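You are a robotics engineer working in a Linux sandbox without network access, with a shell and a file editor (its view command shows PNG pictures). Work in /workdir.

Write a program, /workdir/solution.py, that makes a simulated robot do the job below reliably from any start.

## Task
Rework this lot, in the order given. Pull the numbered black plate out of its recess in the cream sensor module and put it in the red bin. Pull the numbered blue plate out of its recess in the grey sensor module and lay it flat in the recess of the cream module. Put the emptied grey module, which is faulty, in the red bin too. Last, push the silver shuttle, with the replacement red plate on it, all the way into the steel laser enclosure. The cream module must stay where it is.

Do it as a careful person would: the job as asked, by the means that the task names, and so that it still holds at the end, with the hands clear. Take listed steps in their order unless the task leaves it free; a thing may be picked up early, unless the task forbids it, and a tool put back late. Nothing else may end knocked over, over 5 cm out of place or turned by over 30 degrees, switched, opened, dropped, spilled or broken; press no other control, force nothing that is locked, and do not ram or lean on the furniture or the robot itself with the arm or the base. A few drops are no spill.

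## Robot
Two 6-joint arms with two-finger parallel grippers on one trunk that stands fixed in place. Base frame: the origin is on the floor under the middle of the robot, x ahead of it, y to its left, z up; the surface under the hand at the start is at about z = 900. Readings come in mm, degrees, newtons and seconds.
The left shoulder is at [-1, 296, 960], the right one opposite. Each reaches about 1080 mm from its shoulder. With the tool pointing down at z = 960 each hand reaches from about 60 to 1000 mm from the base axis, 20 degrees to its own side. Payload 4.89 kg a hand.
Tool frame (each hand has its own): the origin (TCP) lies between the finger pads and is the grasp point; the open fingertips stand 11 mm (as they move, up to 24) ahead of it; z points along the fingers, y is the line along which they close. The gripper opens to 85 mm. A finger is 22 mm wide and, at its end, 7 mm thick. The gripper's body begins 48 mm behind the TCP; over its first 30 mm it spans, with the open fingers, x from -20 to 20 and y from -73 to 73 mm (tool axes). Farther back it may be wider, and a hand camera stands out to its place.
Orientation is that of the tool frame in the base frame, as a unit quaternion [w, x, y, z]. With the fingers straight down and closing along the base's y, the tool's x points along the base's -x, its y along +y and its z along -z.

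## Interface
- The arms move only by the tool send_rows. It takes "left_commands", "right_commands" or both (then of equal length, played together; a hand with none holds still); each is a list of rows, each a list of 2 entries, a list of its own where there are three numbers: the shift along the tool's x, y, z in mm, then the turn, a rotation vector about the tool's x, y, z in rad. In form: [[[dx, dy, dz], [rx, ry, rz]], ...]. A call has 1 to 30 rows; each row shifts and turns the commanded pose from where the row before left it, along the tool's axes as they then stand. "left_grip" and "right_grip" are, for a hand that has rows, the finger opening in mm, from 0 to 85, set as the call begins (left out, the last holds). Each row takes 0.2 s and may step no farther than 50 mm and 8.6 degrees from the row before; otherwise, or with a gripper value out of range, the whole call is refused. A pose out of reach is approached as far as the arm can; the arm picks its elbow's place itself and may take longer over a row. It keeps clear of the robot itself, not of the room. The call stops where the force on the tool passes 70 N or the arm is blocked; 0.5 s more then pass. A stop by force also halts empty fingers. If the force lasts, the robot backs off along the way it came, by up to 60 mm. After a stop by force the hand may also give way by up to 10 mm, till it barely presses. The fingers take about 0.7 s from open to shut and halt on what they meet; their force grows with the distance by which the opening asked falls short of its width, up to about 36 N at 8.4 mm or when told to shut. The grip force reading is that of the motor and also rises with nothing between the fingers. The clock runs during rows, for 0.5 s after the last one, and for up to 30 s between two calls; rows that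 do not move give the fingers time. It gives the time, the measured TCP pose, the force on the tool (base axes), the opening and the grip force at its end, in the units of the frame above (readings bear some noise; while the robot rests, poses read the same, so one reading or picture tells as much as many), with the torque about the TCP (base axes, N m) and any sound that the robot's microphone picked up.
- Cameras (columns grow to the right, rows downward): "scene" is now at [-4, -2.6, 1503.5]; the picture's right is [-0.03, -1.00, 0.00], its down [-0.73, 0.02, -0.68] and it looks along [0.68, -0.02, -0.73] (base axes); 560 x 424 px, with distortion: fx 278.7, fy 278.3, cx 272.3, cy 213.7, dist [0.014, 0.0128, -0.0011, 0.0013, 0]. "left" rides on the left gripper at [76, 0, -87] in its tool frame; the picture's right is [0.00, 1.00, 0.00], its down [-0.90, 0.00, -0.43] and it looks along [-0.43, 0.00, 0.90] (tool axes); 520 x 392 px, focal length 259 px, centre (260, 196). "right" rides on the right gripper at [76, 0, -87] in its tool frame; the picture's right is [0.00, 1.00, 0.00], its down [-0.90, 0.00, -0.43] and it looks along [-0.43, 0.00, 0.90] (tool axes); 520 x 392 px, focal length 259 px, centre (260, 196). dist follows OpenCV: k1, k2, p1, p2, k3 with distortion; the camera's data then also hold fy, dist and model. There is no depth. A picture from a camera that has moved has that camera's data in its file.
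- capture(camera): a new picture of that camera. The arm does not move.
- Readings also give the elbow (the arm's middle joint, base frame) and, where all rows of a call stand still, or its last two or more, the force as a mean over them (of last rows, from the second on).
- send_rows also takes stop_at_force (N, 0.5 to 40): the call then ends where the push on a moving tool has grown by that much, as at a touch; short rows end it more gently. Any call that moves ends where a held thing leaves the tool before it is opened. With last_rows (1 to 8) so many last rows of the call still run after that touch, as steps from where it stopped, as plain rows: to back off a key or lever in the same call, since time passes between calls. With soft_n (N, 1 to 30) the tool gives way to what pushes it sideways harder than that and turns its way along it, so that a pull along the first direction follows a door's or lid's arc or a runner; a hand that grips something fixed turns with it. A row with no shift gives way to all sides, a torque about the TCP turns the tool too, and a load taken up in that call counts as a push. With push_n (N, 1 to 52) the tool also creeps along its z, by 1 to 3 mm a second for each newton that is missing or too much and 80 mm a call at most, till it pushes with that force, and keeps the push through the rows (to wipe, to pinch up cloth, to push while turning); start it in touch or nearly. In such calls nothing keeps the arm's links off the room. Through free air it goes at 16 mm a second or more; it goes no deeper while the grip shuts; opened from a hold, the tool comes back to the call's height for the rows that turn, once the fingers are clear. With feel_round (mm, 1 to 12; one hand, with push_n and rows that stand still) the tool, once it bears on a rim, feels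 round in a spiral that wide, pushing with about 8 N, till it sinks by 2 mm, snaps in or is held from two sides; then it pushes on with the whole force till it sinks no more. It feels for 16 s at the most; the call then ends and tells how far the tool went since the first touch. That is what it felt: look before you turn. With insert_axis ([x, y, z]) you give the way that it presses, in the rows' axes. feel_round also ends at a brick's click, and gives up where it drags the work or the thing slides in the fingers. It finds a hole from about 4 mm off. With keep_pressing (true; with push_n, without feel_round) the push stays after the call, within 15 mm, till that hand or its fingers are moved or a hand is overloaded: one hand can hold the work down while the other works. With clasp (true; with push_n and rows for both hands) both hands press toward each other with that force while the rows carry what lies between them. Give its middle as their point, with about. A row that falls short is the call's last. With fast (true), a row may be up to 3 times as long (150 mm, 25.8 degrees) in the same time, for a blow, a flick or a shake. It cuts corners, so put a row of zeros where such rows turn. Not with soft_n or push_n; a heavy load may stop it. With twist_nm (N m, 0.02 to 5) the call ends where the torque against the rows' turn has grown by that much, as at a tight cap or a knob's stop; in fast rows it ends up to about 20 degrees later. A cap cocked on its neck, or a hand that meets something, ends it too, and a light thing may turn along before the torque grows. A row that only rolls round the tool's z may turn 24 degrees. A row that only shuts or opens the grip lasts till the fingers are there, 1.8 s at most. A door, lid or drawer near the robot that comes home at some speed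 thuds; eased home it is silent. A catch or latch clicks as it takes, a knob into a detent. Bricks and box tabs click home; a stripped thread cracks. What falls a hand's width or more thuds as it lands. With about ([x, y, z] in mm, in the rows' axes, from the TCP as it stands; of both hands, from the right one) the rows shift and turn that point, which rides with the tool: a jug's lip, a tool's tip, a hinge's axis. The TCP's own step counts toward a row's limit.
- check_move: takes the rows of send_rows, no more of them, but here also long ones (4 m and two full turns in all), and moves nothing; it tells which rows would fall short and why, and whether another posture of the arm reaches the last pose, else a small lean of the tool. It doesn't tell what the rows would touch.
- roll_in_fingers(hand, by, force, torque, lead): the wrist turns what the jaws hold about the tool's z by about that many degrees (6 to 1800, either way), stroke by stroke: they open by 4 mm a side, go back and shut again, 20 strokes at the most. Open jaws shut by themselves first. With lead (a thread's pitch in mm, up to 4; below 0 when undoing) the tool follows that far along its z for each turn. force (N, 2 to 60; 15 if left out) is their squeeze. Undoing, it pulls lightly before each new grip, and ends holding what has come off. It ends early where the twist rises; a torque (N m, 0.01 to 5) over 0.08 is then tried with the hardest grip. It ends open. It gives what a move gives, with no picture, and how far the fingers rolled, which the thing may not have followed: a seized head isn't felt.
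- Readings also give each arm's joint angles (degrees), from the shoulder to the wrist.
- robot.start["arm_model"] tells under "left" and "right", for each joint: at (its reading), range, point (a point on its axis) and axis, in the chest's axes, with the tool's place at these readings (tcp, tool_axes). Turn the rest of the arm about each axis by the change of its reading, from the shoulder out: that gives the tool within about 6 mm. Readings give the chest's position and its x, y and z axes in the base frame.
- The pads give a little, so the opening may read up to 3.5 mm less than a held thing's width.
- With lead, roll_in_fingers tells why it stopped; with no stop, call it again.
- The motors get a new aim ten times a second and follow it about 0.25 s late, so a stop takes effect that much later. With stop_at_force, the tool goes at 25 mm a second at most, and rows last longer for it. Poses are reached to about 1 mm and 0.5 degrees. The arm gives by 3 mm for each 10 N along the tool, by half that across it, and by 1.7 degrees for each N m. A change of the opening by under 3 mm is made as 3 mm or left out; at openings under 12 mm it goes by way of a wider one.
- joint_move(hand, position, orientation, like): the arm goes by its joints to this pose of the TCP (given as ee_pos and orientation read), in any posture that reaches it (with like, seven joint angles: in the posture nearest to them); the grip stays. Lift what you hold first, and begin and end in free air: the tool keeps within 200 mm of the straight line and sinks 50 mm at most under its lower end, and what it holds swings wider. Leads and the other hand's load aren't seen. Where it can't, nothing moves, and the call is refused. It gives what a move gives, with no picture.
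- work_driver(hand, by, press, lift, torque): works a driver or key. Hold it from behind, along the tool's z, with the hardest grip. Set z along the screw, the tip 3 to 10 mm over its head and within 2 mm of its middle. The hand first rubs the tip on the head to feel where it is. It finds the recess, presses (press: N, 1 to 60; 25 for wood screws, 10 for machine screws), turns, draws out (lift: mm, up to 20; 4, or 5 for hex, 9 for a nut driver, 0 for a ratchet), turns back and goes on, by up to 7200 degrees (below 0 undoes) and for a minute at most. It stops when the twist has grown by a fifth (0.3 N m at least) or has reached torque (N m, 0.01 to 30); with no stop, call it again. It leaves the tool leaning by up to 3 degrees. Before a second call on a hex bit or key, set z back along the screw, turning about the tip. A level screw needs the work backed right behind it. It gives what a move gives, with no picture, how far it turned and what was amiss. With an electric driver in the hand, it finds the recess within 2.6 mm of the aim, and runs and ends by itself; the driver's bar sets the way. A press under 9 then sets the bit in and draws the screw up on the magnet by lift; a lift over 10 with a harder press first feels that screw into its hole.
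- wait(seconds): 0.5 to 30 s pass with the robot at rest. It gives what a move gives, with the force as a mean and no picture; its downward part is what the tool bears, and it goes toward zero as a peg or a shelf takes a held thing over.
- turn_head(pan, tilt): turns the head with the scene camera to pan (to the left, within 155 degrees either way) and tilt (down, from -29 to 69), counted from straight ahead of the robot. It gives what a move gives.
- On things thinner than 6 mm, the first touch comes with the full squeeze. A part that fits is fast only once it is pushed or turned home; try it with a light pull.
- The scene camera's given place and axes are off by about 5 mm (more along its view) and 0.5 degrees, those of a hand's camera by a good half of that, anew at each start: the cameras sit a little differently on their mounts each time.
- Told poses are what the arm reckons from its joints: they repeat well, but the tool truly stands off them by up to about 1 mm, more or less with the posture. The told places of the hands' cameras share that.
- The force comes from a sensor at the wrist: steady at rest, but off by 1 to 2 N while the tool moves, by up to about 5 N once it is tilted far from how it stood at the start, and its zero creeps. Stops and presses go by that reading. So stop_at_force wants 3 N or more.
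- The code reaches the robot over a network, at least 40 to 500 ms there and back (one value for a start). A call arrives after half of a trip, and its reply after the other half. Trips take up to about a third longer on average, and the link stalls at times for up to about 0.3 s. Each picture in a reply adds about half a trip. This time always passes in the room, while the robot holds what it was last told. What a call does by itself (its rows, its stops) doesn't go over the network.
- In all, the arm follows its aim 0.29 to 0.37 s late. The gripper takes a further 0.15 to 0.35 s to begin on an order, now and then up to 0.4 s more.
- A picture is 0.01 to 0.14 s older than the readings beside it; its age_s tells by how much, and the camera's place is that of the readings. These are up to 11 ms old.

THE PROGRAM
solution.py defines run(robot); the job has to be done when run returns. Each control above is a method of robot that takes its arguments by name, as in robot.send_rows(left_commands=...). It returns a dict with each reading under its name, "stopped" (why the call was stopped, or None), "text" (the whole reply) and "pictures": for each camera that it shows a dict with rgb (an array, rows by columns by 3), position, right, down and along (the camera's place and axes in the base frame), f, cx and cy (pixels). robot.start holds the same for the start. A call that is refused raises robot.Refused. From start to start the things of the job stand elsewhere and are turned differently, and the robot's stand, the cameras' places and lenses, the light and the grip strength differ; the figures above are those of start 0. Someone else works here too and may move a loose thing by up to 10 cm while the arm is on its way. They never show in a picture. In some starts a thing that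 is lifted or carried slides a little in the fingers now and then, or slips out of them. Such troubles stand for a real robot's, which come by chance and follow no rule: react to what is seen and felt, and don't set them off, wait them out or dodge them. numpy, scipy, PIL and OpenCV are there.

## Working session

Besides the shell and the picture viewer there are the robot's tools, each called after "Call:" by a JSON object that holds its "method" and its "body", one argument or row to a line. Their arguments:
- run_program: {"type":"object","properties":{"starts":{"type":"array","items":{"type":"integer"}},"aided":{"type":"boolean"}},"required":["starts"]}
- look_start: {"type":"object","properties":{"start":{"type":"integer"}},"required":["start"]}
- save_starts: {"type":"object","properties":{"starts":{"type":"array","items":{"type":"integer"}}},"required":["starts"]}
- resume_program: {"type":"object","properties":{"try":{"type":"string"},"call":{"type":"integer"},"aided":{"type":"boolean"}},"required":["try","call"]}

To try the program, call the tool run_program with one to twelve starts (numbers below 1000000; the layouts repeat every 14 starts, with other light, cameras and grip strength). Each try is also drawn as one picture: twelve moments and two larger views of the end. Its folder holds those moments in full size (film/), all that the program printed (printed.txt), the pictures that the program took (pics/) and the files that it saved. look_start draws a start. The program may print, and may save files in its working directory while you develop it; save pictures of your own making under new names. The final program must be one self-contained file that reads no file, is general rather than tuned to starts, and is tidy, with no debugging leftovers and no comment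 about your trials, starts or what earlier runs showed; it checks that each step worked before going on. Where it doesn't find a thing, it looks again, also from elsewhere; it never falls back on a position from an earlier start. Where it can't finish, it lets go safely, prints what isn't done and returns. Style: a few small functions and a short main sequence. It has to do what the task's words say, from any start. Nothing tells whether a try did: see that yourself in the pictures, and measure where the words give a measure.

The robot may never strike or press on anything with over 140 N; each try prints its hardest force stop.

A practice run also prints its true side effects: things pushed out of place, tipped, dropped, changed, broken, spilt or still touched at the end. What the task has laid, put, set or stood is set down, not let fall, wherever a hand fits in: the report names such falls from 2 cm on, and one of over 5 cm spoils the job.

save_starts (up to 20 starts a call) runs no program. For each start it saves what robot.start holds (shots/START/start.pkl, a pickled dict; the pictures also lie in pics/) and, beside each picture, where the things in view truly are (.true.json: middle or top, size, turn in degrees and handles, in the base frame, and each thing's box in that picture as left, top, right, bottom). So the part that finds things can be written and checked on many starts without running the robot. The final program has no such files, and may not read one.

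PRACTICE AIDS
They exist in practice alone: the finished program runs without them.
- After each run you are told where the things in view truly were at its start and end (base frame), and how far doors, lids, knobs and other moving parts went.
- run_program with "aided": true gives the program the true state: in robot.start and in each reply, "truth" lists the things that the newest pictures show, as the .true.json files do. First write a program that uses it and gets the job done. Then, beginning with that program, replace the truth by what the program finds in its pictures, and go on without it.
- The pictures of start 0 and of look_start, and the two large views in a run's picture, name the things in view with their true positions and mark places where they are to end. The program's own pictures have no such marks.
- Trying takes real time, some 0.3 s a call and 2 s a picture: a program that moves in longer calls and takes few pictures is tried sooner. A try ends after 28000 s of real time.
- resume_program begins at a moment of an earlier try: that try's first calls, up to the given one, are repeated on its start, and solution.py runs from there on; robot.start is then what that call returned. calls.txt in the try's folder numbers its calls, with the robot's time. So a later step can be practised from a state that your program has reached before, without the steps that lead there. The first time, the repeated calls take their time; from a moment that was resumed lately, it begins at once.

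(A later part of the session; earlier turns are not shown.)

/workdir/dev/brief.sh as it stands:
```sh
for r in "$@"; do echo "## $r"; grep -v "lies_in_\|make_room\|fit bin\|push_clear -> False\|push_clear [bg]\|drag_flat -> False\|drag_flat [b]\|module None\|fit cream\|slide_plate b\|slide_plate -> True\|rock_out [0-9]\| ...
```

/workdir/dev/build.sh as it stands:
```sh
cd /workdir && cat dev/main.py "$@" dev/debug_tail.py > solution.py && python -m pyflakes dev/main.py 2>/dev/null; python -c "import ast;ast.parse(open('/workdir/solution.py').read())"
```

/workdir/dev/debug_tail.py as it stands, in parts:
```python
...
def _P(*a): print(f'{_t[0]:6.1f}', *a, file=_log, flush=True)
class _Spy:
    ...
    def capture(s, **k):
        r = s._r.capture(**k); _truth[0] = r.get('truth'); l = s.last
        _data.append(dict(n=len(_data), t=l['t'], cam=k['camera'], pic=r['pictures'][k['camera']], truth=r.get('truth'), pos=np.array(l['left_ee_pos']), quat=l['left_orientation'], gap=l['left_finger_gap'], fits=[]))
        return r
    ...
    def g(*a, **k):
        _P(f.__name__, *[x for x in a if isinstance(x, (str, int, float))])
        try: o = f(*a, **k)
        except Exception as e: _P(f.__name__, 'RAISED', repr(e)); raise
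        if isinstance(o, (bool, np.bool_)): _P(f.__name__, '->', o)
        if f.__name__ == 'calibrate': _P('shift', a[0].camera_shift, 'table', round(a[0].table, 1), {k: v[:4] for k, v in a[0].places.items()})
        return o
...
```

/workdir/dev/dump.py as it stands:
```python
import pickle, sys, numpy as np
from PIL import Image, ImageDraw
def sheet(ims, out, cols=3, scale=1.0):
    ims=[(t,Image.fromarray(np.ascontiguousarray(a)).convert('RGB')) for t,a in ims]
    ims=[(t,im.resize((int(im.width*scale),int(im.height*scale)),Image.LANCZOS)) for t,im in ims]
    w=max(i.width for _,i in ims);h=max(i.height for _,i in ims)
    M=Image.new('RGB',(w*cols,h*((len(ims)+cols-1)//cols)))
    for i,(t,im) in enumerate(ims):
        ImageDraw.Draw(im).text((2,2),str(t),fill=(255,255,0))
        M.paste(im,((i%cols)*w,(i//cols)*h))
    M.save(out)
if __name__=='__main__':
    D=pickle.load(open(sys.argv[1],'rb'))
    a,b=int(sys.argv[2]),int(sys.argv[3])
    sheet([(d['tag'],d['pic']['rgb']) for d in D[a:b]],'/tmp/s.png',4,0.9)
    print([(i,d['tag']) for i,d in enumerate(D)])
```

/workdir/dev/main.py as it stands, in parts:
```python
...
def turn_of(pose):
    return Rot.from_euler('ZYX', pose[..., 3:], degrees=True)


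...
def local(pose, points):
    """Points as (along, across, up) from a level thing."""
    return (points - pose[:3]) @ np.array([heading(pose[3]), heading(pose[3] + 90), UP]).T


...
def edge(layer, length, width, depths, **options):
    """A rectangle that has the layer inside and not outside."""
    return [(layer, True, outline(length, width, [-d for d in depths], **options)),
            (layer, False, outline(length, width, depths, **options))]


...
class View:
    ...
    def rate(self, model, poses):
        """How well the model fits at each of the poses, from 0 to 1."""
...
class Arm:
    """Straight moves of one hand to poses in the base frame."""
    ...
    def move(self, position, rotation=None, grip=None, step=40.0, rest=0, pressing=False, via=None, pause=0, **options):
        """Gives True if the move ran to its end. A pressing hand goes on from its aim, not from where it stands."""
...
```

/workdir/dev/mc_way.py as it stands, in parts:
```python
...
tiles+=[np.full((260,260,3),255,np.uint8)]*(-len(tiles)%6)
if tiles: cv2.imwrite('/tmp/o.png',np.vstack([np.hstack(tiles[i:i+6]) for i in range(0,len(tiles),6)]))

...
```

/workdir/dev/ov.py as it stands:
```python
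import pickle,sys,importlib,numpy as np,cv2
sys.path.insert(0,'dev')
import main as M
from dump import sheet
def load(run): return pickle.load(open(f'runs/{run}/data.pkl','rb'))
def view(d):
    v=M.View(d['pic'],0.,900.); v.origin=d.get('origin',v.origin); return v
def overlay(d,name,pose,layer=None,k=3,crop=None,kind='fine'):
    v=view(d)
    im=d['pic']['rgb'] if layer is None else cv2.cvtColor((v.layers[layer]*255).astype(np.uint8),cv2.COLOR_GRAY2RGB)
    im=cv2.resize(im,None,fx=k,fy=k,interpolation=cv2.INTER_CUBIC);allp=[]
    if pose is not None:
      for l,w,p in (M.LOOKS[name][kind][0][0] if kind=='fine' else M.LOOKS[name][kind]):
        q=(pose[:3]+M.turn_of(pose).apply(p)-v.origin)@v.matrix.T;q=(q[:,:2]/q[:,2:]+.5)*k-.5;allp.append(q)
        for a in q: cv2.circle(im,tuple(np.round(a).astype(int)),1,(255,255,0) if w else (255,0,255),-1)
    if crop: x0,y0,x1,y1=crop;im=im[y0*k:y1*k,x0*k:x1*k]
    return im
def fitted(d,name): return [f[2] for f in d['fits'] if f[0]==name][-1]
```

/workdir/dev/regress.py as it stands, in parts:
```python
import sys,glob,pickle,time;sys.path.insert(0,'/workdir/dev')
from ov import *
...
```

Call:
{"method": "run_program", "body": {
  "starts": [127,128,129,130],
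  "aided": true
}}

```text
start 127: the program ran to its end; ended at 242 s after 141 calls; force stops 0; side effects: none; picture: runs/029_start127/film.png
truly, at the start (base frame, mm): marked plate middle [425.0, 251.0, 923.0], turned -90.0 degrees; reject bin middle [756.0, 272.0, 945.0], turned -64.0 degrees; marked plate middle [590.0, 30.0, 925.0], turned -90.0 degrees; recess of the cream module top [425.0, 251.0, 922.0], turned -90.0 degrees; sensor module middle [590.0, 30.0, 913.0], turned -90.0 degrees; marking shuttle middle [611.0, -234.0, 948.0], slid to 150.0 (shut 0.0, open 150.0); sensor module middle [425.0, 251.0, 911.0], turned -90.0 degrees; left lid screw of the cream module middle [425.0, 315.0, 928.0], turned to 0.0 degrees (shut 0.0, open 1800.0); laser shutter middle [614.0, -331.0, 1098.0], slid to 99.2 (shut 0.0, open 100.0)
truly, at the end (base frame, mm): marked plate middle [759.0, 270.0, 905.0], turned -65.0 degrees; reject bin middle [756.0, 272.0, 945.0], turned -64.0 degrees; marked plate middle [425.0, 252.0, 923.0], turned -90.0 degrees; recess of the cream module top [424.0, 251.0, 922.0], turned -90.0 degrees; sensor module middle [762.0, 272.0, 920.0], turned 25.0 degrees; marking shuttle middle [611.0, -384.0, 948.0], slid to -0.0 (shut 0.0, open 150.0); sensor module middle [424.0, 251.0, 911.0], turned -90.0 degrees; laser shutter middle [614.0, -331.0, 1098.0], slid to 99.2 (shut 0.0, open 100.0); electric screwdriver middle [875.0, -19.0, 1102.0], turned -90.0 degrees
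truly, parts that move: marking shuttle slides from 0 (shut) to 150 (open) mm: 150 at the start, -0 to 150 on the way, -0 at the end; left lid screw of the cream module turns from 0 (shut) to 1800 (open) degrees: 0 at the start, 0 to 0 on the way, 0 at the end; laser shutter slides from 0 (shut) to 100 (open) mm: 99.2 at the start, 99.2 to 99.2 on the way, 99.2 at the end; right lid screw of the cream module turns from 0 (shut) to 1800 (open) degrees: 0 at the start, 0 to 0 on the way, 0 at the end; left lid screw of the grey module turns from 0 (shut) to 1800 (open) degrees: 0 at the start, 0 to 0 on the way, 0 at the end; right lid screw of the grey module turns from 0 (shut) to 1800 (open) degrees: 0 at the start, 0 to 0 on the way, 0 at the end

start 128: the program ran to its end; ended at 250 s after 157 calls; force stops 0; side effects: none; picture: runs/029_start128/film.png
truly, at the start (base frame, mm): marked plate middle [425.0, 251.0, 923.0], turned -90.0 degrees; reject bin middle [727.0, 149.0, 945.0], turned 176.0 degrees; marked plate middle [590.0, 30.0, 925.0], turned -90.0 degrees; recess of the cream module top [425.0, 251.0, 922.0], turned -90.0 degrees; sensor module middle [590.0, 30.0, 913.0], turned -90.0 degrees; marking shuttle middle [611.0, -234.0, 948.0], slid to 150.0 (shut 0.0, open 150.0); sensor module middle [425.0, 251.0, 911.0], turned -90.0 degrees; laser shutter middle [614.0, -331.0, 1098.0], slid to 99.2 (shut 0.0, open 100.0); blank plate middle [610.0, -270.0, 955.0], turned -90.0 degrees
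truly, at the end (base frame, mm): reject bin middle [727.0, 149.0, 945.0], turned 177.0 degrees; marked plate middle [425.0, 252.0, 923.0], turned -90.0 degrees; recess of the cream module top [425.0, 251.0, 922.0], turned -90.0 degrees; sensor module middle [728.0, 151.0, 920.0], turned -93.0 degrees; marking shuttle middle [611.0, -384.0, 948.0], slid to -0.0 (shut 0.0, open 150.0); sensor module middle [425.0, 251.0, 911.0], turned -90.0 degrees; laser shutter middle [614.0, -331.0, 1098.0], slid to 99.2 (shut 0.0, open 100.0); electric screwdriver middle [875.0, -19.0, 1102.0], turned -90.0 degrees
truly, parts that move: marking shuttle slides from 0 (shut) to 150 (open) mm: 150 at the start, -0 to 150 on the way, -0 at the end; laser shutter slides from 0 (shut) to 100 (open) mm: 99.2 at the start, 99.2 to 99.2 on the way, 99.2 at the end; right lid screw of the cream module turns from 0 (shut) to 1800 (open) degrees: 0 at the start, 0 to 0 on the way, 0 at the end; left lid screw of the cream module turns from 0 (shut) to 1800 (open) degrees: 0 at the start, 0 to 0 on the way, 0 at the end; left lid screw of the grey module turns from 0 (shut) to 1800 (open) degrees: 0 at the start, 0 to 0 on the way, 0 at the end; right lid screw of the grey module turns from 0 (shut) to 1800 (open) degrees: 0 at the start, 0 to 0 on the way, 0 at the end

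start 129: the program ran to its end; ended at 259 s after 146 calls; force stops 0; side effects: marked plate was let fall 4 cm into its place; picture: runs/029_start129/film.png
truly, at the start (base frame, mm): marked plate middle [425.0, 251.0, 923.0], turned -90.0 degrees; reject bin middle [785.0, 136.0, 945.0], turned 19.0 degrees; marked plate middle [590.0, 30.0, 925.0], turned -90.0 degrees; recess of the cream module top [425.0, 251.0, 922.0], turned -90.0 degrees; sensor module middle [590.0, 30.0, 913.0], turned -90.0 degrees; marking shuttle middle [611.0, -234.0, 948.0], slid to 150.0 (shut 0.0, open 150.0); sensor module middle [425.0, 251.0, 911.0], turned -90.0 degrees; laser shutter middle [614.0, -331.0, 1098.0], slid to 99.2 (shut 0.0, open 100.0); left lid screw of the cream module middle [425.0, 315.0, 928.0], turned to 0.0 degrees (shut 0.0, open 1800.0); right lid screw of the cream module middle [425.0, 187.0, 928.0], turned to 0.0 degrees (shut 0.0, open 1800.0); blank plate middle [610.0, -270.0, 955.0], turned -90.0 degrees; blue slotted tray middle [597.0, 567.0, 930.0], turned -90.0 degrees
truly, at the end (base frame, mm): reject bin middle [787.0, 137.0, 945.0], turned 19.0 degrees; marked plate middle [425.0, 251.0, 923.0], turned -90.0 degrees; recess of the cream module top [425.0, 251.0, 922.0], turned -90.0 degrees; sensor module middle [792.0, 136.0, 920.0], turned -71.0 degrees; marking shuttle middle [611.0, -384.0, 948.0], slid to -0.0 (shut 0.0, open 150.0); sensor module middle [425.0, 251.0, 911.0], turned -90.0 degrees; laser shutter middle [614.0, -331.0, 1098.0], slid to 99.2 (shut 0.0, open 100.0); electric screwdriver middle [875.0, -19.0, 1102.0], turned -90.0 degrees
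truly, parts that move: marking shuttle slides from 0 (shut) to 150 (open) mm: 150 at the start, -0 to 150 on the way, -0 at the end; laser shutter slides from 0 (shut) to 100 (open) mm: 99.2 at the start, 99.2 to 99.2 on the way, 99.2 at the end; left lid screw of the cream module turns from 0 (shut) to 1800 (open) degrees: 0 at the start, 0 to 0 on the way, 0 at the end; right lid screw of the cream module turns from 0 (shut) to 1800 (open) degrees: 0 at the start, 0 to 0 on the way, 0 at the end; left lid screw of the grey module turns from 0 (shut) to 1800 (open) degrees: 0 at the start, 0 to 0 on the way, 0 at the end; right lid screw of the grey module turns from 0 (shut) to 1800 (open) degrees: 0 at the start, 0 to 0 on the way, 0 at the end

start 130: the program ran to its end; ended at 261 s after 141 calls; force stops 0; side effects: none; picture: runs/029_start130/film.png
truly, at the start (base frame, mm): marked plate middle [425.0, 251.0, 923.0], turned -90.0 degrees; reject bin middle [737.0, 283.0, 945.0], turned -80.0 degrees; marked plate middle [590.0, 30.0, 925.0], turned -90.0 degrees; recess of the cream module top [425.0, 251.0, 922.0], turned -90.0 degrees; sensor module middle [590.0, 30.0, 913.0], turned -90.0 degrees; marking shuttle middle [611.0, -234.0, 948.0], slid to 150.0 (shut 0.0, open 150.0); sensor module middle [425.0, 251.0, 911.0], turned -90.0 degrees; laser shutter middle [614.0, -331.0, 1098.0], slid to 99.2 (shut 0.0, open 100.0); left lid screw of the cream module middle [425.0, 315.0, 928.0], turned to 0.0 degrees (shut 0.0, open 1800.0); blank plate middle [610.0, -270.0, 955.0], turned -90.0 degrees; right lid screw of the cream module middle [425.0, 187.0, 928.0], turned to 0.0 degrees (shut 0.0, open 1800.0); electric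 screwdriver middle [875.0, -19.0, 1102.0], turned -90.0 degrees; blue slotted tray middle [597.0, 567.0, 930.0], turned -90.0 degrees
truly, at the end (base frame, mm): marked plate middle [739.0, 285.0, 905.0], turned -80.0 degrees; reject bin middle [737.0, 285.0, 945.0], turned -80.0 degrees; marked plate middle [425.0, 252.0, 923.0], turned -90.0 degrees; recess of the cream module top [425.0, 251.0, 922.0], turned -90.0 degrees; sensor module middle [739.0, 290.0, 920.0], turned 10.0 degrees; marking shuttle middle [611.0, -384.0, 948.0], slid to -0.0 (shut 0.0, open 150.0); sensor module middle [425.0, 251.0, 911.0], turned -90.0 degrees; laser shutter middle [614.0, -331.0, 1098.0], slid to 99.2 (shut 0.0, open 100.0); electric screwdriver middle [875.0, -19.0, 1102.0], turned -90.0 degrees
truly, parts that move: marking shuttle slides from 0 (shut) to 150 (open) mm: 150 at the start, -0 to 150 on the way, -0 at the end; laser shutter slides from 0 (shut) to 100 (open) mm: 99.2 at the start, 99.2 to 99.2 on the way, 99.2 at the end; left lid screw of the cream module turns from 0 (shut) to 1800 (open) degrees: 0 at the start, 0 to 0 on the way, 0 at the end; right lid screw of the cream module turns from 0 (shut) to 1800 (open) degrees: 0 at the start, 0 to 0 on the way, 0 at the end; right lid screw of the grey module turns from 0 (shut) to 1800 (open) degrees: 0 at the start, 0 to 0 on the way, 0 at the end; left lid screw of the grey module turns from 0 (shut) to 1800 (open) degrees: 0 at the start, 0 to 0 on the way, 0 at the end
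```

```bash
cd /workdir && for r in 127 128 129 130; do echo "## $r"; grep -h "foot\|Slipped\|LEFT\|left the\|-> False" runs/029_start$r/log.txt | grep -v lies_in | cut -c1-170; done; sh dev/brief.sh 029_start129 | sed -n 8,50p
```

```text
## 127
  77.2   #12 foot 0.78 [ 5.2  0.1  0.0 -0.1] hand [587.2 209.3 973.8]
 180.8 push_clear -> False
 192.0   #29 foot 0.95 [ 6.2  0.1  0.0 -0.1] hand [587.1 209.7 985.0]
## 128
  72.7   #10 foot 0.95 [ 3.3 -2.4  0.0  0.2] hand [581.7 202.0 973.3]
  78.5     stop stopped in row 9 (left hand): the held thing left the tool; the comman ['heard: thud'] [730.4 147.4 962.8] gap 39.4 F [0.1, 0.6, -0.3]
  78.5 put_in_bin RAISED Slipped()
 185.4 take_module -> False
 191.7 push_clear -> False
 204.6   #32 foot 1.0 [1.7 3.3 0.0 0.1] hand [ 702.1  -25.8 1046.0]
## 129
  88.6   #12 foot 0.6 [ 4.1 -2.0  0.0  0.2] hand [714.3 298.5 973.9]
  93.8     stop stopped in row 10 (left hand): the held thing left the tool; the comma  [788.7 133.9 963.5] gap 34.4 F [0.0, 0.1, 0.0]
  93.8 put_in_bin RAISED Slipped()
 196.6 push_clear -> False
 209.0   #32 foot 0.92 [ 3.2 -0.0  0.0 -0.3] hand [631.2 128.1 986.0]
## 130
  83.1   #11 foot 0.92 [ 3.9 -1.2  0.0 -0.0] hand [559.3 267.3 973.0]
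 194.8 push_clear -> False
 209.3   #29 foot 1.0 [2.2 3.7 0.0 0.1] hand [720.6 130.5 984.4]
 69 #11 black plate [418 251 926 -89 -0 0] s 0.75 tilt 0
 82 rock_out -> True
 82 beside_bin black plate
 88 #12 foot 0 [ 4 -2 0 0] hand [714 298 973]
 88 #12 black plate [715 298 962 19 -0 -4] s 0.53 tilt 4
 93 stop LEFT [788 133 963] gap 34.4
 93 put_in_bin RAISED Slipped()
 103 #14 black plate None s 0.69 
 103 #14 black plate [789 134 906 19 -0 0] s 0.49 tilt 0
 110 #16 blue plate None s 0.76 
 110 #16 blue plate [591 29 927 90 1 -1] s 0.63 tilt 0
 113 #17 blue plate [591 29 927 90 0 0] s 0.64 tilt 0
 113 #17 grey module [591 29 927 90 0 0] s 0.73 tilt 0
 113 #17 grey module [591 29 927 90 0 0] s 0.73 tilt 0
 123 #19 blue plate [591 30 928 -89 -0 -0] s 0.71 tilt 0
 131 #20 blue plate [583 29 928 -89 -0 0] s 0.64 tilt 0
 139 #22 blue plate [583 29 927 -89 -1 0] s 0.64 tilt 0
 139 #22 grey module [591 29 927 -89 0 0] s 0.73 tilt 0
 139 #22 grey module [591 29 927 -89 0 0] s 0.73 tilt 0
 149 #24 blue plate [583 29 928 -89 -0 0] s 0.72 tilt 0
 163 rock_out -> True
 168 #25 blue plate [426 251 950 -89 -0 -5] s 0.74 tilt 6
 183 #27 blue plate [426 250 925 -89 -1 0] s 0.57 tilt 0
 188 #28 blue plate [426 251 926 -89 -0 0] s 0.71 tilt 0
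 196 #30 grey module [591 29 929 -89 0 0] s 0.78 tilt 0
 200 #31 grey module [591 30 929 -89 0 0] s 0.79 tilt 0
 205 take_module -> True
 205 beside_bin grey module
 209 #32 foot 0.92 [ 3 -0 0 -0] hand [631 128 986]
 209 #32 grey module [631 129 981 -70 -0 0] s 0.75 tilt 1
 225 #34 grey module [793 135 936 -70 0 0] s 0.77 tilt 0
 225 push_shuttle
 228 #35 red plate [ 611 -271 957 270 0 0] s 0.65 tilt 0
 255 withdraw
```

```bash
cd /workdir && cat > dev/feet.py <<'E'
import sys,glob;sys.path.insert(0,'/workdir/dev')
from ov import *
ims=[]
for run in sys.argv[1:]:
    for d in load(run):
        if 'foot' not in d: continue
        model,g,(sc,p)=d['foot'];v=view(d);im=d['pic']['rgb'].copy()
        for l,w,pts in model:
            q=(p[:3]+M.turn_of(p).apply(pts)-v.origin)@v.matrix.T;q=q[:,:2]/q[:,2:]
            for a in q: cv2.circle(im,tuple(np.round(a).astype(int)),1,(0,255,255) if l=='green' else (255,255,0),-1)
        cv2.putText(im,f'{run[9:]} {sc:.2f}',(5,20),0,.7,(255,255,255),2);ims.append(im)
while len(ims)%4: ims.append(ims[0]*0)
cv2.imwrite('/tmp/o.png',np.vstack([np.hstack(ims[i:i+4]) for i in range(0,len(ims),4)])[...,::-1])
E
python dev/feet.py 029_start127 029_start128 029_start129 029_start130
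```

```text
(no output)
```

View /tmp/o.png

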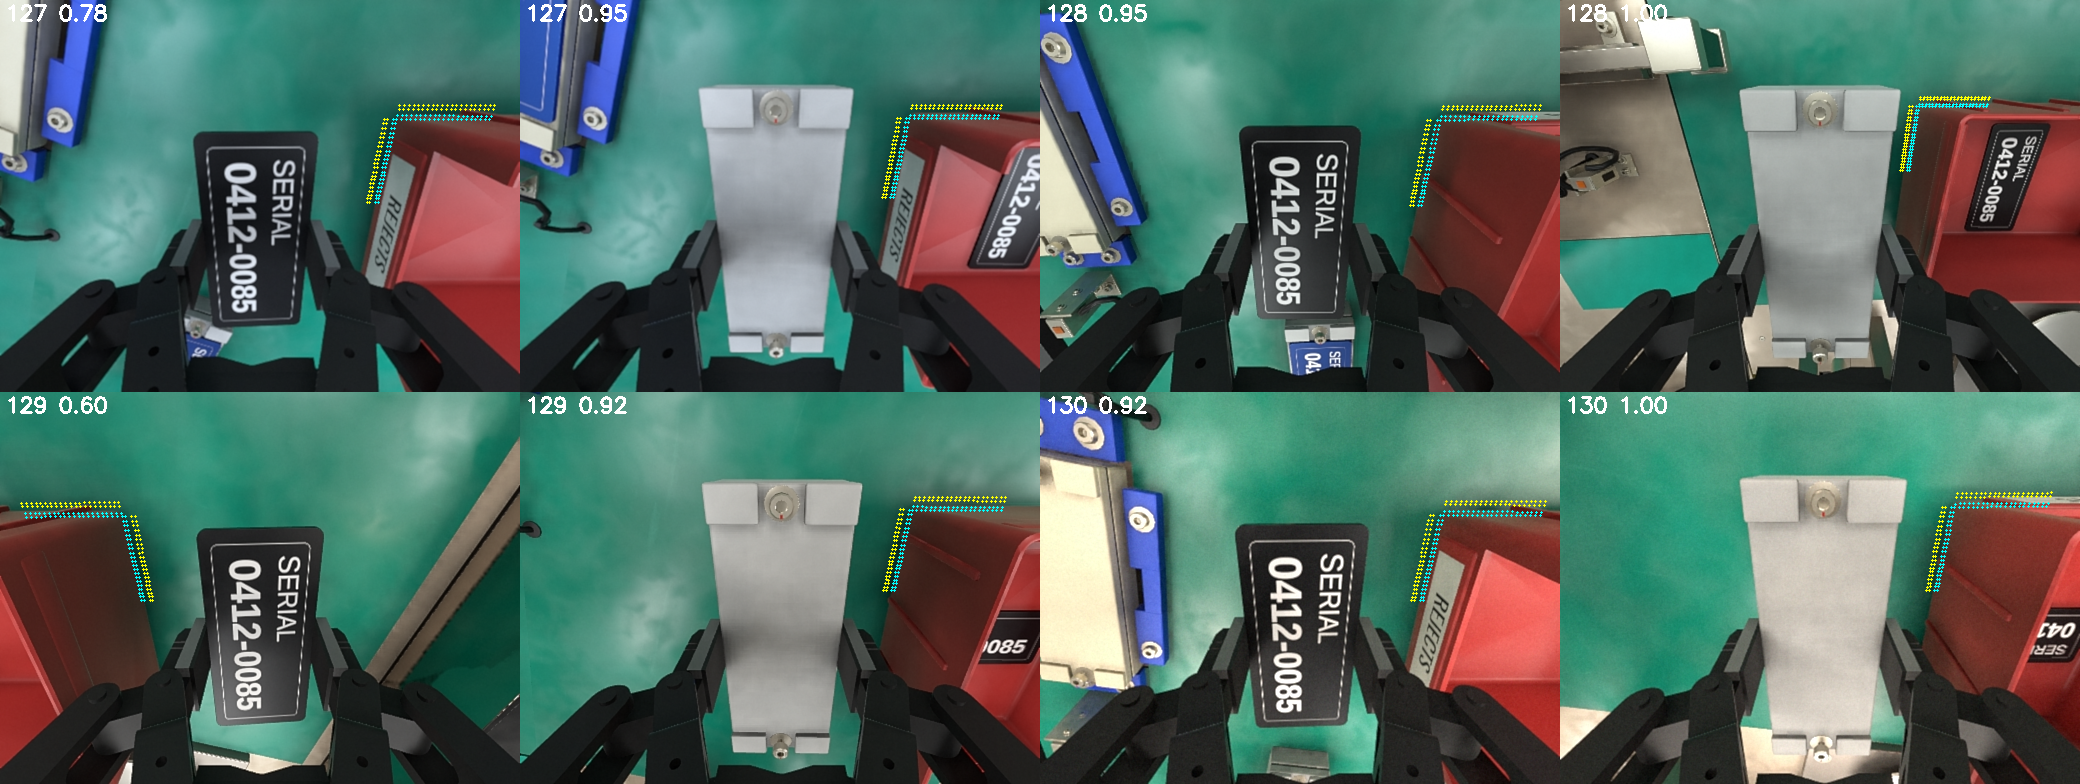

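```bash
cd /workdir && grep -n " 8[6-9]\.[0-9] s\| 9[0-4]\.[0-9] s" runs/029_start129/calls.txt; grep " 7[1-9]\.[0-9] s" runs/029_start128/calls.txt; cat > dev/x_in.py <<'E'

def run(robot):
    arm = Arm(robot, 'left')
    home = arm.position.copy(); R = arm.rotation
    def state(tag):
        T = robot.capture(camera='left')['truth']
        t = min([t for t in T if t['name'] == 'marked plate'], key=lambda t: np.linalg.norm(arm.position - t['centre']))
        b = [t for t in T if t['name'] == 'reject bin']
        _P('RES', tag, arm.position, arm.gap, t['centre'] - arm.position, t['tilt'], b and b[0]['centre'], robot.last['left_ft_force'])
    state('start')
    for xy, step in [((785, 136), 20), ((785, 136), 36), ((788.7, 133.9), 20), ((788.7, 133.9), 36), ((788.7, 133.9), 36), ((788.7, 133.9), 45)]:
        arm.move([*xy, 963.5], R, step=step, via=[*xy, home[2]], pause=2)
        state((xy, step))
        if arm.gap < 47: return
        arm.move([*xy, home[2]], R, step=20); arm.move(home, R, step=30)
E
sh dev/build.sh dev/x_in.py
```

```text
46:46 88.6 s send_rows
47:47 88.8 s capture
48:48 90.8 s send_rows
49:49 93.8 s send_rows
44 72.7 s send_rows
45 72.7 s capture
46 76.1 s send_rows
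47 78.5 s send_rows
```

Call:
{"method": "resume_program", "body": {
  "try": "029_start129",
  "call": 48,
  "aided": true
}}

```text
start 129: the program ran to its end; ended at 95 s after 3 calls; force stops 0; side effects: none; picture: runs/030_start129/film.png
truly, at the start (base frame, mm): marked plate middle [425.0, 251.0, 923.0], turned -90.0 degrees; reject bin middle [785.0, 136.0, 945.0], turned 19.0 degrees; marked plate middle [590.0, 30.0, 925.0], turned -90.0 degrees; recess of the cream module top [425.0, 251.0, 922.0], turned -90.0 degrees; sensor module middle [590.0, 30.0, 913.0], turned -90.0 degrees; marking shuttle middle [611.0, -234.0, 948.0], slid to 150.0 (shut 0.0, open 150.0); sensor module middle [425.0, 251.0, 911.0], turned -90.0 degrees; laser shutter middle [614.0, -331.0, 1098.0], slid to 99.2 (shut 0.0, open 100.0); left lid screw of the cream module middle [425.0, 315.0, 928.0], turned to 0.0 degrees (shut 0.0, open 1800.0); right lid screw of the cream module middle [425.0, 187.0, 928.0], turned to 0.0 degrees (shut 0.0, open 1800.0); blank plate middle [610.0, -270.0, 955.0], turned -90.0 degrees; blue slotted tray middle [597.0, 567.0, 930.0], turned -90.0 degrees
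truly, at the end (base frame, mm): marked plate middle [786.0, 136.0, 905.0], turned 20.0 degrees; reject bin middle [785.0, 136.0, 945.0], turned 19.0 degrees; marked plate middle [590.0, 30.0, 925.0], turned -90.0 degrees; recess of the cream module top [425.0, 251.0, 922.0], turned -90.0 degrees; sensor module middle [590.0, 30.0, 913.0], turned -90.0 degrees; marking shuttle middle [611.0, -234.0, 948.0], slid to 150.0 (shut 0.0, open 150.0); sensor module middle [425.0, 251.0, 911.0], turned -90.0 degrees; electric screwdriver middle [875.0, -19.0, 1102.0], turned -90.0 degrees; laser shutter middle [614.0, -331.0, 1098.0], slid to 99.2 (shut 0.0, open 100.0); screwdriver cord middle [1038.0, -86.0, 1226.0]; blank plate middle [610.0, -270.0, 955.0], turned -90.0 degrees
truly, parts that move: marking shuttle slides from 0 (shut) to 150 (open) mm: 150 at the start, 150 to 150 on the way, 150 at the end; laser shutter slides from 0 (shut) to 100 (open) mm: 99.2 at the start, 99.2 to 99.2 on the way, 99.2 at the end; left lid screw of the cream module turns from 0 (shut) to 1800 (open) degrees: 0 at the start, 0 to 0 on the way, 0 at the end; right lid screw of the cream module turns from 0 (shut) to 1800 (open) degrees: 0 at the start, 0 to 0 on the way, 0 at the end
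```

```bash
cd /workdir && cat runs/030_start129/log.txt | cut -c1-200
```

```text
   0.0 RES start [ 714.2  299.4 1034.1] 50.0 [  0.8  -0.4 -15.1] 4 [785.0, 136.0, 945.0] [0.1, -0.3, -1.1]
  95.0     stop stopped in row 15 (left hand): the held thing left the tool; the comma  [785.5 134.9 963.4] gap 38.4 F [1.1, -0.3, 0.3]
  95.0 RES ((785, 136), 20) [785.5 134.9 963.4] 38.4 [  0.5   1.1 -58.4] 0 [785.0, 136.0, 945.0] [1.1, -0.3, 0.3]
```

```bash
cd /workdir && cat > dev/x_in.py <<'E'

def run(robot):
    arm = Arm(robot, 'left')
    home = arm.position.copy(); R = arm.rotation
    def state(tag):
        T = robot.capture(camera='left')['truth']
        t = min([t for t in T if t['name'] == 'marked plate'], key=lambda t: np.linalg.norm(arm.position - t['centre']))
        _P('RES', tag, arm.position, arm.gap, t['centre'] - arm.position, t['tilt'], robot.last['left_ft_force'], robot.last['left_gripper_force'])
        return arm.gap > 47
    state('start')
    for p, step in [((600, 299, 1034), 36), ((600, 299, 963), 20), ((600, 299, 1034), 20), ((600, 299, 963), 36), ((600, 299, 1034), 20), ((714, 299, 1034), 36), ((785, 136, 1034), 36)] + [((785, 136, z), 5) for z in range(1010, 940, -10)]:
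        arm.move(p, R, step=step)
        if not state((p, step)): return
E
sh dev/build.sh dev/x_in.py
```

```text
(no output)
```

Call:
{"method": "resume_program", "body": {
  "try": "029_start129",
  "call": 48,
  "aided": true
}}

```text
start 129: the program ran to its end; ended at 118 s after 29 calls; force stops 0; side effects: marked is still touched; picture: runs/031_start129/film.png
truly, at the start (base frame, mm): marked plate middle [425.0, 251.0, 923.0], turned -90.0 degrees; reject bin middle [785.0, 136.0, 945.0], turned 19.0 degrees; marked plate middle [590.0, 30.0, 925.0], turned -90.0 degrees; recess of the cream module top [425.0, 251.0, 922.0], turned -90.0 degrees; sensor module middle [590.0, 30.0, 913.0], turned -90.0 degrees; marking shuttle middle [611.0, -234.0, 948.0], slid to 150.0 (shut 0.0, open 150.0); sensor module middle [425.0, 251.0, 911.0], turned -90.0 degrees; laser shutter middle [614.0, -331.0, 1098.0], slid to 99.2 (shut 0.0, open 100.0); left lid screw of the cream module middle [425.0, 315.0, 928.0], turned to 0.0 degrees (shut 0.0, open 1800.0); right lid screw of the cream module middle [425.0, 187.0, 928.0], turned to 0.0 degrees (shut 0.0, open 1800.0); blank plate middle [610.0, -270.0, 955.0], turned -90.0 degrees; blue slotted tray middle [597.0, 567.0, 930.0], turned -90.0 degrees
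truly, at the end (base frame, mm): marked plate middle [785.0, 136.0, 935.0], turned 20.0 degrees; reject bin middle [785.0, 136.0, 945.0], turned 19.0 degrees; marked plate middle [590.0, 30.0, 925.0], turned -90.0 degrees; recess of the cream module top [425.0, 251.0, 922.0], turned -90.0 degrees; sensor module middle [590.0, 30.0, 913.0], turned -90.0 degrees; marking shuttle middle [611.0, -234.0, 948.0], slid to 150.0 (shut 0.0, open 150.0); sensor module middle [425.0, 251.0, 911.0], turned -90.0 degrees; electric screwdriver middle [875.0, -19.0, 1102.0], turned -90.0 degrees; laser shutter middle [614.0, -331.0, 1098.0], slid to 99.2 (shut 0.0, open 100.0); screwdriver cord middle [1038.0, -86.0, 1226.0]; blank plate middle [610.0, -270.0, 955.0], turned -90.0 degrees
truly, parts that move: marking shuttle slides from 0 (shut) to 150 (open) mm: 150 at the start, 150 to 150 on the way, 150 at the end; laser shutter slides from 0 (shut) to 100 (open) mm: 99.2 at the start, 99.2 to 99.2 on the way, 99.2 at the end; left lid screw of the cream module turns from 0 (shut) to 1800 (open) degrees: 0 at the start, 0 to 0 on the way, 0 at the end; right lid screw of the cream module turns from 0 (shut) to 1800 (open) degrees: 0 at the start, 0 to 0 on the way, 0 at the end
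```

```bash
cd /workdir && cat runs/031_start129/log.txt | cut -c1-200
```

```text
   0.0 RES start [ 714.2  299.4 1034.1] 50.0 [  0.8  -0.4 -15.1] 4 [0.1, -0.3, -1.1] 38.2
  92.7 RES ((600, 299, 1034), 36) [ 599.7  298.9 1033.7] 50.0 [  0.3   0.1 -14.7] 4 [0.3, 0.3, -0.2] 38.3
  94.7 RES ((600, 299, 963), 20) [600.6 299.0 962.9] 50.0 [  0.4   0.0 -14.9] 4 [0.3, -0.4, -0.1] 38.1
  96.6 RES ((600, 299, 1034), 20) [ 600.0  298.9 1033.8] 50.0 [  0.0   0.1 -14.8] 4 [0.3, -0.1, -0.7] 38.5
  98.2 RES ((600, 299, 963), 36) [600.1 298.7 963.4] 50.0 [ -0.1   0.3 -14.4] 4 [0.9, -0.5, 0.1] 38.1
 100.1 RES ((600, 299, 1034), 20) [ 599.6  299.0 1034.0] 50.0 [  0.4   0.0 -15.0] 4 [0.0, 0.2, -0.8] 38.3
 102.0 RES ((714, 299, 1034), 36) [ 714.6  298.6 1033.8] 50.0 [  0.4   0.4 -14.8] 4 [0.1, 0.7, -0.1] 38.2
 105.1 RES ((785, 136, 1034), 36) [ 784.2  136.7 1034.1] 50.0 [  0.8   0.3 -15.1] 4 [0.0, -0.1, -0.3] 38.1
 108.2 RES ((785, 136, 1010), 5) [ 785.5  135.3 1010.4] 50.0 [  0.5   0.7 -15.4] 4 [1.2, 0.3, 0.6] 38.2
 109.9 RES ((785, 136, 1000), 5) [784.6 136.0 999.8] 50.0 [  0.4   1.0 -14.8] 4 [0.4, -0.7, -0.4] 38.6
 111.5 RES ((785, 136, 990), 5) [784.8 136.2 989.7] 50.0 [  0.2  -0.2 -14.7] 4 [1.1, -0.1, 0.3] 38.4
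 113.0 RES ((785, 136, 980), 5) [785.5 136.0 979.9] 50.0 [  0.5   0.0 -14.9] 4 [-0.2, 0.7, 0.3] 38.9
 114.4 RES ((785, 136, 970), 5) [784.7 135.8 970.7] 50.0 [  0.3   0.2 -14.7] 4 [1.0, 0.0, 0.5] 38.6
 116.2 RES ((785, 136, 960), 5) [785.8 136.1 959.5] 50.0 [  0.2   0.9 -15.5] 4 [0.4, 0.4, 0.4] 38.2
 117.7 RES ((785, 136, 950), 5) [784.3 135.8 950.0] 50.0 [  0.7   0.2 -15.0] 4 [0.6, -0.4, 0.1] 38.5
```

```bash
cd /workdir && cat > dev/x_in.py <<'E'

def run(robot):
    arm = Arm(robot, 'left')
    home = arm.position.copy(); R = arm.rotation
    def state(tag):
        T = robot.capture(camera='left')['truth']
        t = min([t for t in T if t['name'] == 'marked plate'], key=lambda t: np.linalg.norm(arm.position - t['centre']))
        _P('RES', tag, arm.position, arm.gap, t['centre'] - arm.position, t['tilt'], robot.last['left_ft_force'], robot.last['left_joint angles'])
        return arm.gap > 47
    state('start')
    top, low = (785, 136, 1034), (785, 136, 963.5)
    for p, step, k in [(top, 36, {}), (low, 20, {}), (top, 20, {}), (low, 36, {}), (top, 20, {}), (home, 36, {}), (low, 36, dict(via=top, pause=6)), (top, 20, {}), (home, 36, {}),
                       (low, 36, dict(via=top, pause=4)), (top, 20, {}), (home, 36, {}), (low, 36, dict(via=top, pause=2)), (top, 20, {}), (home, 36, {}), (low, 36, dict(via=top, pause=0))]:
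        arm.move(p, R, step=step, **k)
        if not state((np.array(p), step, k.get('pause'))): return
E
sh dev/build.sh dev/x_in.py
```

```text
(no output)
```

Call:
{"method": "resume_program", "body": {
  "try": "029_start129",
  "call": 48,
  "aided": true
}}

```text
start 129: the program ran to its end; ended at 127 s after 33 calls; force stops 0; side effects: marked is still touched; picture: runs/032_start129/film.png
truly, at the start (base frame, mm): marked plate middle [425.0, 251.0, 923.0], turned -90.0 degrees; reject bin middle [785.0, 136.0, 945.0], turned 19.0 degrees; marked plate middle [590.0, 30.0, 925.0], turned -90.0 degrees; recess of the cream module top [425.0, 251.0, 922.0], turned -90.0 degrees; sensor module middle [590.0, 30.0, 913.0], turned -90.0 degrees; marking shuttle middle [611.0, -234.0, 948.0], slid to 150.0 (shut 0.0, open 150.0); sensor module middle [425.0, 251.0, 911.0], turned -90.0 degrees; laser shutter middle [614.0, -331.0, 1098.0], slid to 99.2 (shut 0.0, open 100.0); left lid screw of the cream module middle [425.0, 315.0, 928.0], turned to 0.0 degrees (shut 0.0, open 1800.0); right lid screw of the cream module middle [425.0, 187.0, 928.0], turned to 0.0 degrees (shut 0.0, open 1800.0); blank plate middle [610.0, -270.0, 955.0], turned -90.0 degrees; blue slotted tray middle [597.0, 567.0, 930.0], turned -90.0 degrees
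truly, at the end (base frame, mm): marked plate middle [786.0, 136.0, 948.0], turned 20.0 degrees; reject bin middle [785.0, 136.0, 945.0], turned 19.0 degrees; marked plate middle [590.0, 30.0, 925.0], turned -90.0 degrees; recess of the cream module top [425.0, 251.0, 922.0], turned -90.0 degrees; sensor module middle [590.0, 30.0, 913.0], turned -90.0 degrees; marking shuttle middle [611.0, -234.0, 948.0], slid to 150.0 (shut 0.0, open 150.0); sensor module middle [425.0, 251.0, 911.0], turned -90.0 degrees; electric screwdriver middle [875.0, -19.0, 1102.0], turned -90.0 degrees; laser shutter middle [614.0, -331.0, 1098.0], slid to 99.2 (shut 0.0, open 100.0); screwdriver cord middle [1038.0, -86.0, 1226.0]; blank plate middle [610.0, -270.0, 955.0], turned -90.0 degrees
truly, parts that move: marking shuttle slides from 0 (shut) to 150 (open) mm: 150 at the start, 150 to 150 on the way, 150 at the end; laser shutter slides from 0 (shut) to 100 (open) mm: 99.2 at the start, 99.2 to 99.2 on the way, 99.2 at the end; left lid screw of the cream module turns from 0 (shut) to 1800 (open) degrees: 0 at the start, 0 to 0 on the way, 0 at the end; right lid screw of the cream module turns from 0 (shut) to 1800 (open) degrees: 0 at the start, 0 to 0 on the way, 0 at the end
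```

```bash
cd /workdir && cat runs/032_start129/log.txt | sed -E 's/ +/ /g; s/array//' | cut -c1-220
```

```text
 0.0 RES start [ 714.2 299.4 1034.1] 50.0 [ 0.8 -0.4 -15.1] 4 [0.1, -0.3, -1.1] [-1.2, 23.0, 0.0, 78.0, 101.2, 89.9, 18.8]
 92.9 RES (([ 785, 136, 1034]), 36, None) [ 784.8 134.9 1034.1] 50.0 [ 0.2 1.1 -15.1] 4 [0.2, -0.2, -0.2] [11.5, 40.3, 0.0, 51.0, 91.3, 89.9, 31.5]
 94.9 RES (([785.0, 136.0, 963.5]), 20, None) [784.8 136.1 963.2] 50.0 [ 0.2 -0.1 -15.2] 4 [0.8, -0.5, -0.1] [11.5, 41.5, 0.0, 59.4, 100.9, 89.9, 31.5]
 96.9 RES (([ 785, 136, 1034]), 20, None) [ 785.1 135.9 1033.9] 50.0 [ -0.1 0.1 -14.9] 4 [0.2, -0.2, -1.0] [11.5, 40.3, 0.0, 51.0, 91.3, 89.9, 31.5]
 98.5 RES (([785.0, 136.0, 963.5]), 36, None) [784.9 135.9 963.6] 50.0 [ 0.1 0.1 -14.6] 4 [0.4, -0.4, -0.6] [11.5, 41.5, 0.0, 59.3, 100.8, 89.9, 31.5]
 100.4 RES (([ 785, 136, 1034]), 20, None) [ 784.3 136.2 1034.1] 50.0 [ 0.7 0.8 -15.1] 4 [0.3, 0.3, -0.9] [11.5, 40.2, 0.0, 51.1, 91.4, 89.9, 31.5]
 102.5 RES (([ 714.2, 299.4, 1034.1]), 36, None) [ 714.6 299.3 1034.2] 50.0 [ 0.4 0.7 -15.2] 4 [1.1, -0.2, 0.2] [-1.2, 23.1, 0.0, 77.9, 101.1, 89.9, 18.8]
 106.2 RES (([785.0, 136.0, 963.5]), 36, 6) [784.7 136.3 963.7] 50.0 [ 0.3 0.7 -14.7] 4 [0.9, 0.1, 0.8] [11.4, 41.4, 0.0, 59.3, 100.8, 89.9, 31.4]
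 108.0 RES (([ 785, 136, 1034]), 20, None) [ 785.0 136.4 1034.0] 50.0 [ 0.0 0.6 -15.0] 4 [0.3, 0.5, -0.5] [11.4, 40.1, 0.0, 51.3, 91.7, 89.9, 31.4]
 110.1 RES (([ 714.2, 299.4, 1034.1]), 36, None) [ 714.0 299.6 1034.1] 50.0 [ 0.0 0.4 -15.1] 4 [0.5, -0.3, -0.6] [-1.2, 22.9, 0.0, 78.2, 101.4, 89.9, 18.7]
 113.4 RES (([785.0, 136.0, 963.5]), 36, 4) [784.7 135.2 963.7] 50.0 [ 0.3 0.8 -14.7] 4 [0.6, 0.2, 0.9] [11.5, 41.4, 0.0, 59.4, 101.1, 89.9, 31.5]
 115.3 RES (([ 785, 136, 1034]), 20, None) [ 784.9 136.2 1034.3] 50.0 [ 0.1 0.8 -15.3] 4 [0.4, 0.1, -0.6] [11.4, 40.1, 0.0, 51.3, 91.6, 89.9, 31.4]
 117.4 RES (([ 714.2, 299.4, 1034.1]), 36, None) [ 715.3 299.6 1033.7] 50.0 [ 0.7 0.4 -14.7] 4 [0.5, -0.8, -0.5] [-1.2, 23.1, 0.0, 78.0, 101.4, 89.9, 18.7]
 120.3 RES (([785.0, 136.0, 963.5]), 36, 2) [784.1 135.9 964.5] 50.0 [ 0.9 0.1 -15.5] 4 [-0.1, -0.3, 0.0] [11.4, 41.5, 0.0, 59.0, 100.3, 89.8, 31.4]
 122.2 RES (([ 785, 136, 1034]), 20, None) [ 784.8 136.0 1033.9] 50.0 [ 0.2 0.0 -14.9] 4 [0.9, -0.5, -0.3] [11.4, 40.3, 0.0, 50.9, 91.2, 89.8, 31.4]
 124.4 RES (([ 714.2, 299.4, 1034.1]), 36, None) [ 713.8 299.3 1033.9] 50.0 [ 0.2 0.7 -14.9] 4 [0.8, -1.1, 0.1] [-1.2, 22.8, 0.0, 78.5, 101.8, 89.8, 18.7]
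 126.9 RES (([785.0, 136.0, 963.5]), 36, 0) [785.2 135.5 963.0] 50.0 [ 0.8 0.5 -15.0] 4 [0.4, 0.1, 0.2] [11.5, 41.4, 0.0, 59.5, 101.2, 90.1, 31.6]
```

```bash
cd /workdir && cat > /tmp/f.py <<'E'
import sys;sys.path.insert(0,'/workdir/dev')
from ov import *
np.set_printoptions(precision=2,suppress=True,linewidth=200)
def foot(end,side,L,W,dep=(2,4)):
    sides=[M.edge('red',L,W,dep,z=-90,keep=k,spacing=3) for k in (lambda x,y:x==L/2*end and y*side>5,lambda x,y:y==W/2*side and x*end>35)]
    return [t for i,o in sides for t in (('green',False,i[2]),o)]
for run in sys.argv[1:]:
    for d in load(run):
        if 'foot' not in d: continue
        model,g,(sc,p)=d['foot'];v=view(d);e,s=np.sign(M.local(g,d['pos']))[:2]
        b=[t for t in d['truth'] if t['name']=='reject bin'][0];err=M.local(g,np.array(b['centre']))[:2]*[-e,-s]
        a=[v.rate(foot(e,s,198-2*k,139)[:2],g[None])[0] for k in range(-1,10)];c=[v.rate(foot(e,s,198,139-2*k)[2:],g[None])[0] for k in range(-1,10)]
        print(run[9:],'front' if e<0 else 'back ',err.round(1),(np.array(a)*9.9).astype(int),(np.array(c)*9.9).astype(int))
E
python /tmp/f.py 029_start127 029_start128 029_start129 029_start130
```

```text
127 front [2.4 1.1] [0 0 0 0 4 4 8 9 9 9 9] [2 5 6 8 8 8 7 7 7 8 8]
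127 front [2.7 0.9] [0 0 0 0 3 4 7 9 9 9 9] [5 5 8 8 8 7 7 7 7 8 8]
128 front [0.4 0.4] [3 7 7 9 9 9 9 8 8 7 6] [0 0 4 5 8 9 9 9 9 9 9]
128 back  [-0.2  0.5] [4 5 8 9 9 9 9 9 9 9 9] [5 6 9 9 9 9 8 8 7 7 7]
129 back  [ 0.5 -1.3] [0 0 0 3 4 8 9 9 9 9 9] [2 5 6 8 9 8 8 8 7 7 6]
129 back  [ 0.5 -1.1] [4 7 9 9 9 9 9 9 9 9 9] [0 0 3 5 7 9 9 9 9 9 9]
130 front [1.4 1.4] [0 0 1 4 5 9 9 9 9 9 9] [5 6 8 9 8 8 7 7 7 8 8]
130 front [ 1.4 -1.5] [7 7 9 9 9 9 8 8 7 6 6] [0 1 5 6 9 9 9 9 9 9 9]
```

```bash
cd /workdir && sed -i "s/for t in (('green',False,i\[2\]),o)/for t in (('green',False,i[2]),('green',True,o[2]))/; s/range(-1,10)/range(-3,12)/g; s/dep=(2,4)/dep=(3,5)/" /tmp/f.py && python /tmp/f.py 029_start127 029_start128 029_start129 029_start130
```

```text
127 front [2.4 1.1] [0 0 0 0 0 4 4 8 9 9 9 9 9 5 5] [1 2 5 6 8 8 8 8 7 6 4 3 1 0 0]
127 front [2.7 0.9] [0 0 0 0 0 3 4 7 9 9 9 9 9 6 5] [2 5 5 8 8 8 8 7 6 4 3 1 1 0 0]
128 front [0.4 0.4] [3 3 7 7 9 9 9 9 6 6 2 1 0 0 0] [0 0 0 4 5 8 9 9 9 9 9 5 4 1 0]
128 back  [-0.2  0.5] [0 4 5 8 9 9 9 9 9 5 4 1 0 0 0] [3 5 6 9 9 9 8 8 6 4 3 0 0 0 0]
129 back  [ 0.5 -1.3] [0 0 0 0 3 4 8 9 9 9 9 9 5 4 1] [1 2 5 6 8 9 9 8 8 7 4 3 1 0 0]
129 back  [ 0.5 -1.1] [2 4 7 9 9 9 9 9 6 5 2 0 0 0 0] [0 0 0 3 5 7 9 9 9 9 9 6 4 1 0]
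130 front [1.4 1.4] [0 0 0 1 4 5 9 9 9 9 9 8 5 4 0] [1 3 4 6 7 7 7 7 6 4 3 1 0 0 0]
130 front [ 1.4 -1.5] [3 7 7 9 9 9 9 6 6 2 1 0 0 0 0] [0 0 1 5 6 9 9 9 9 9 8 4 3 0 0]
```

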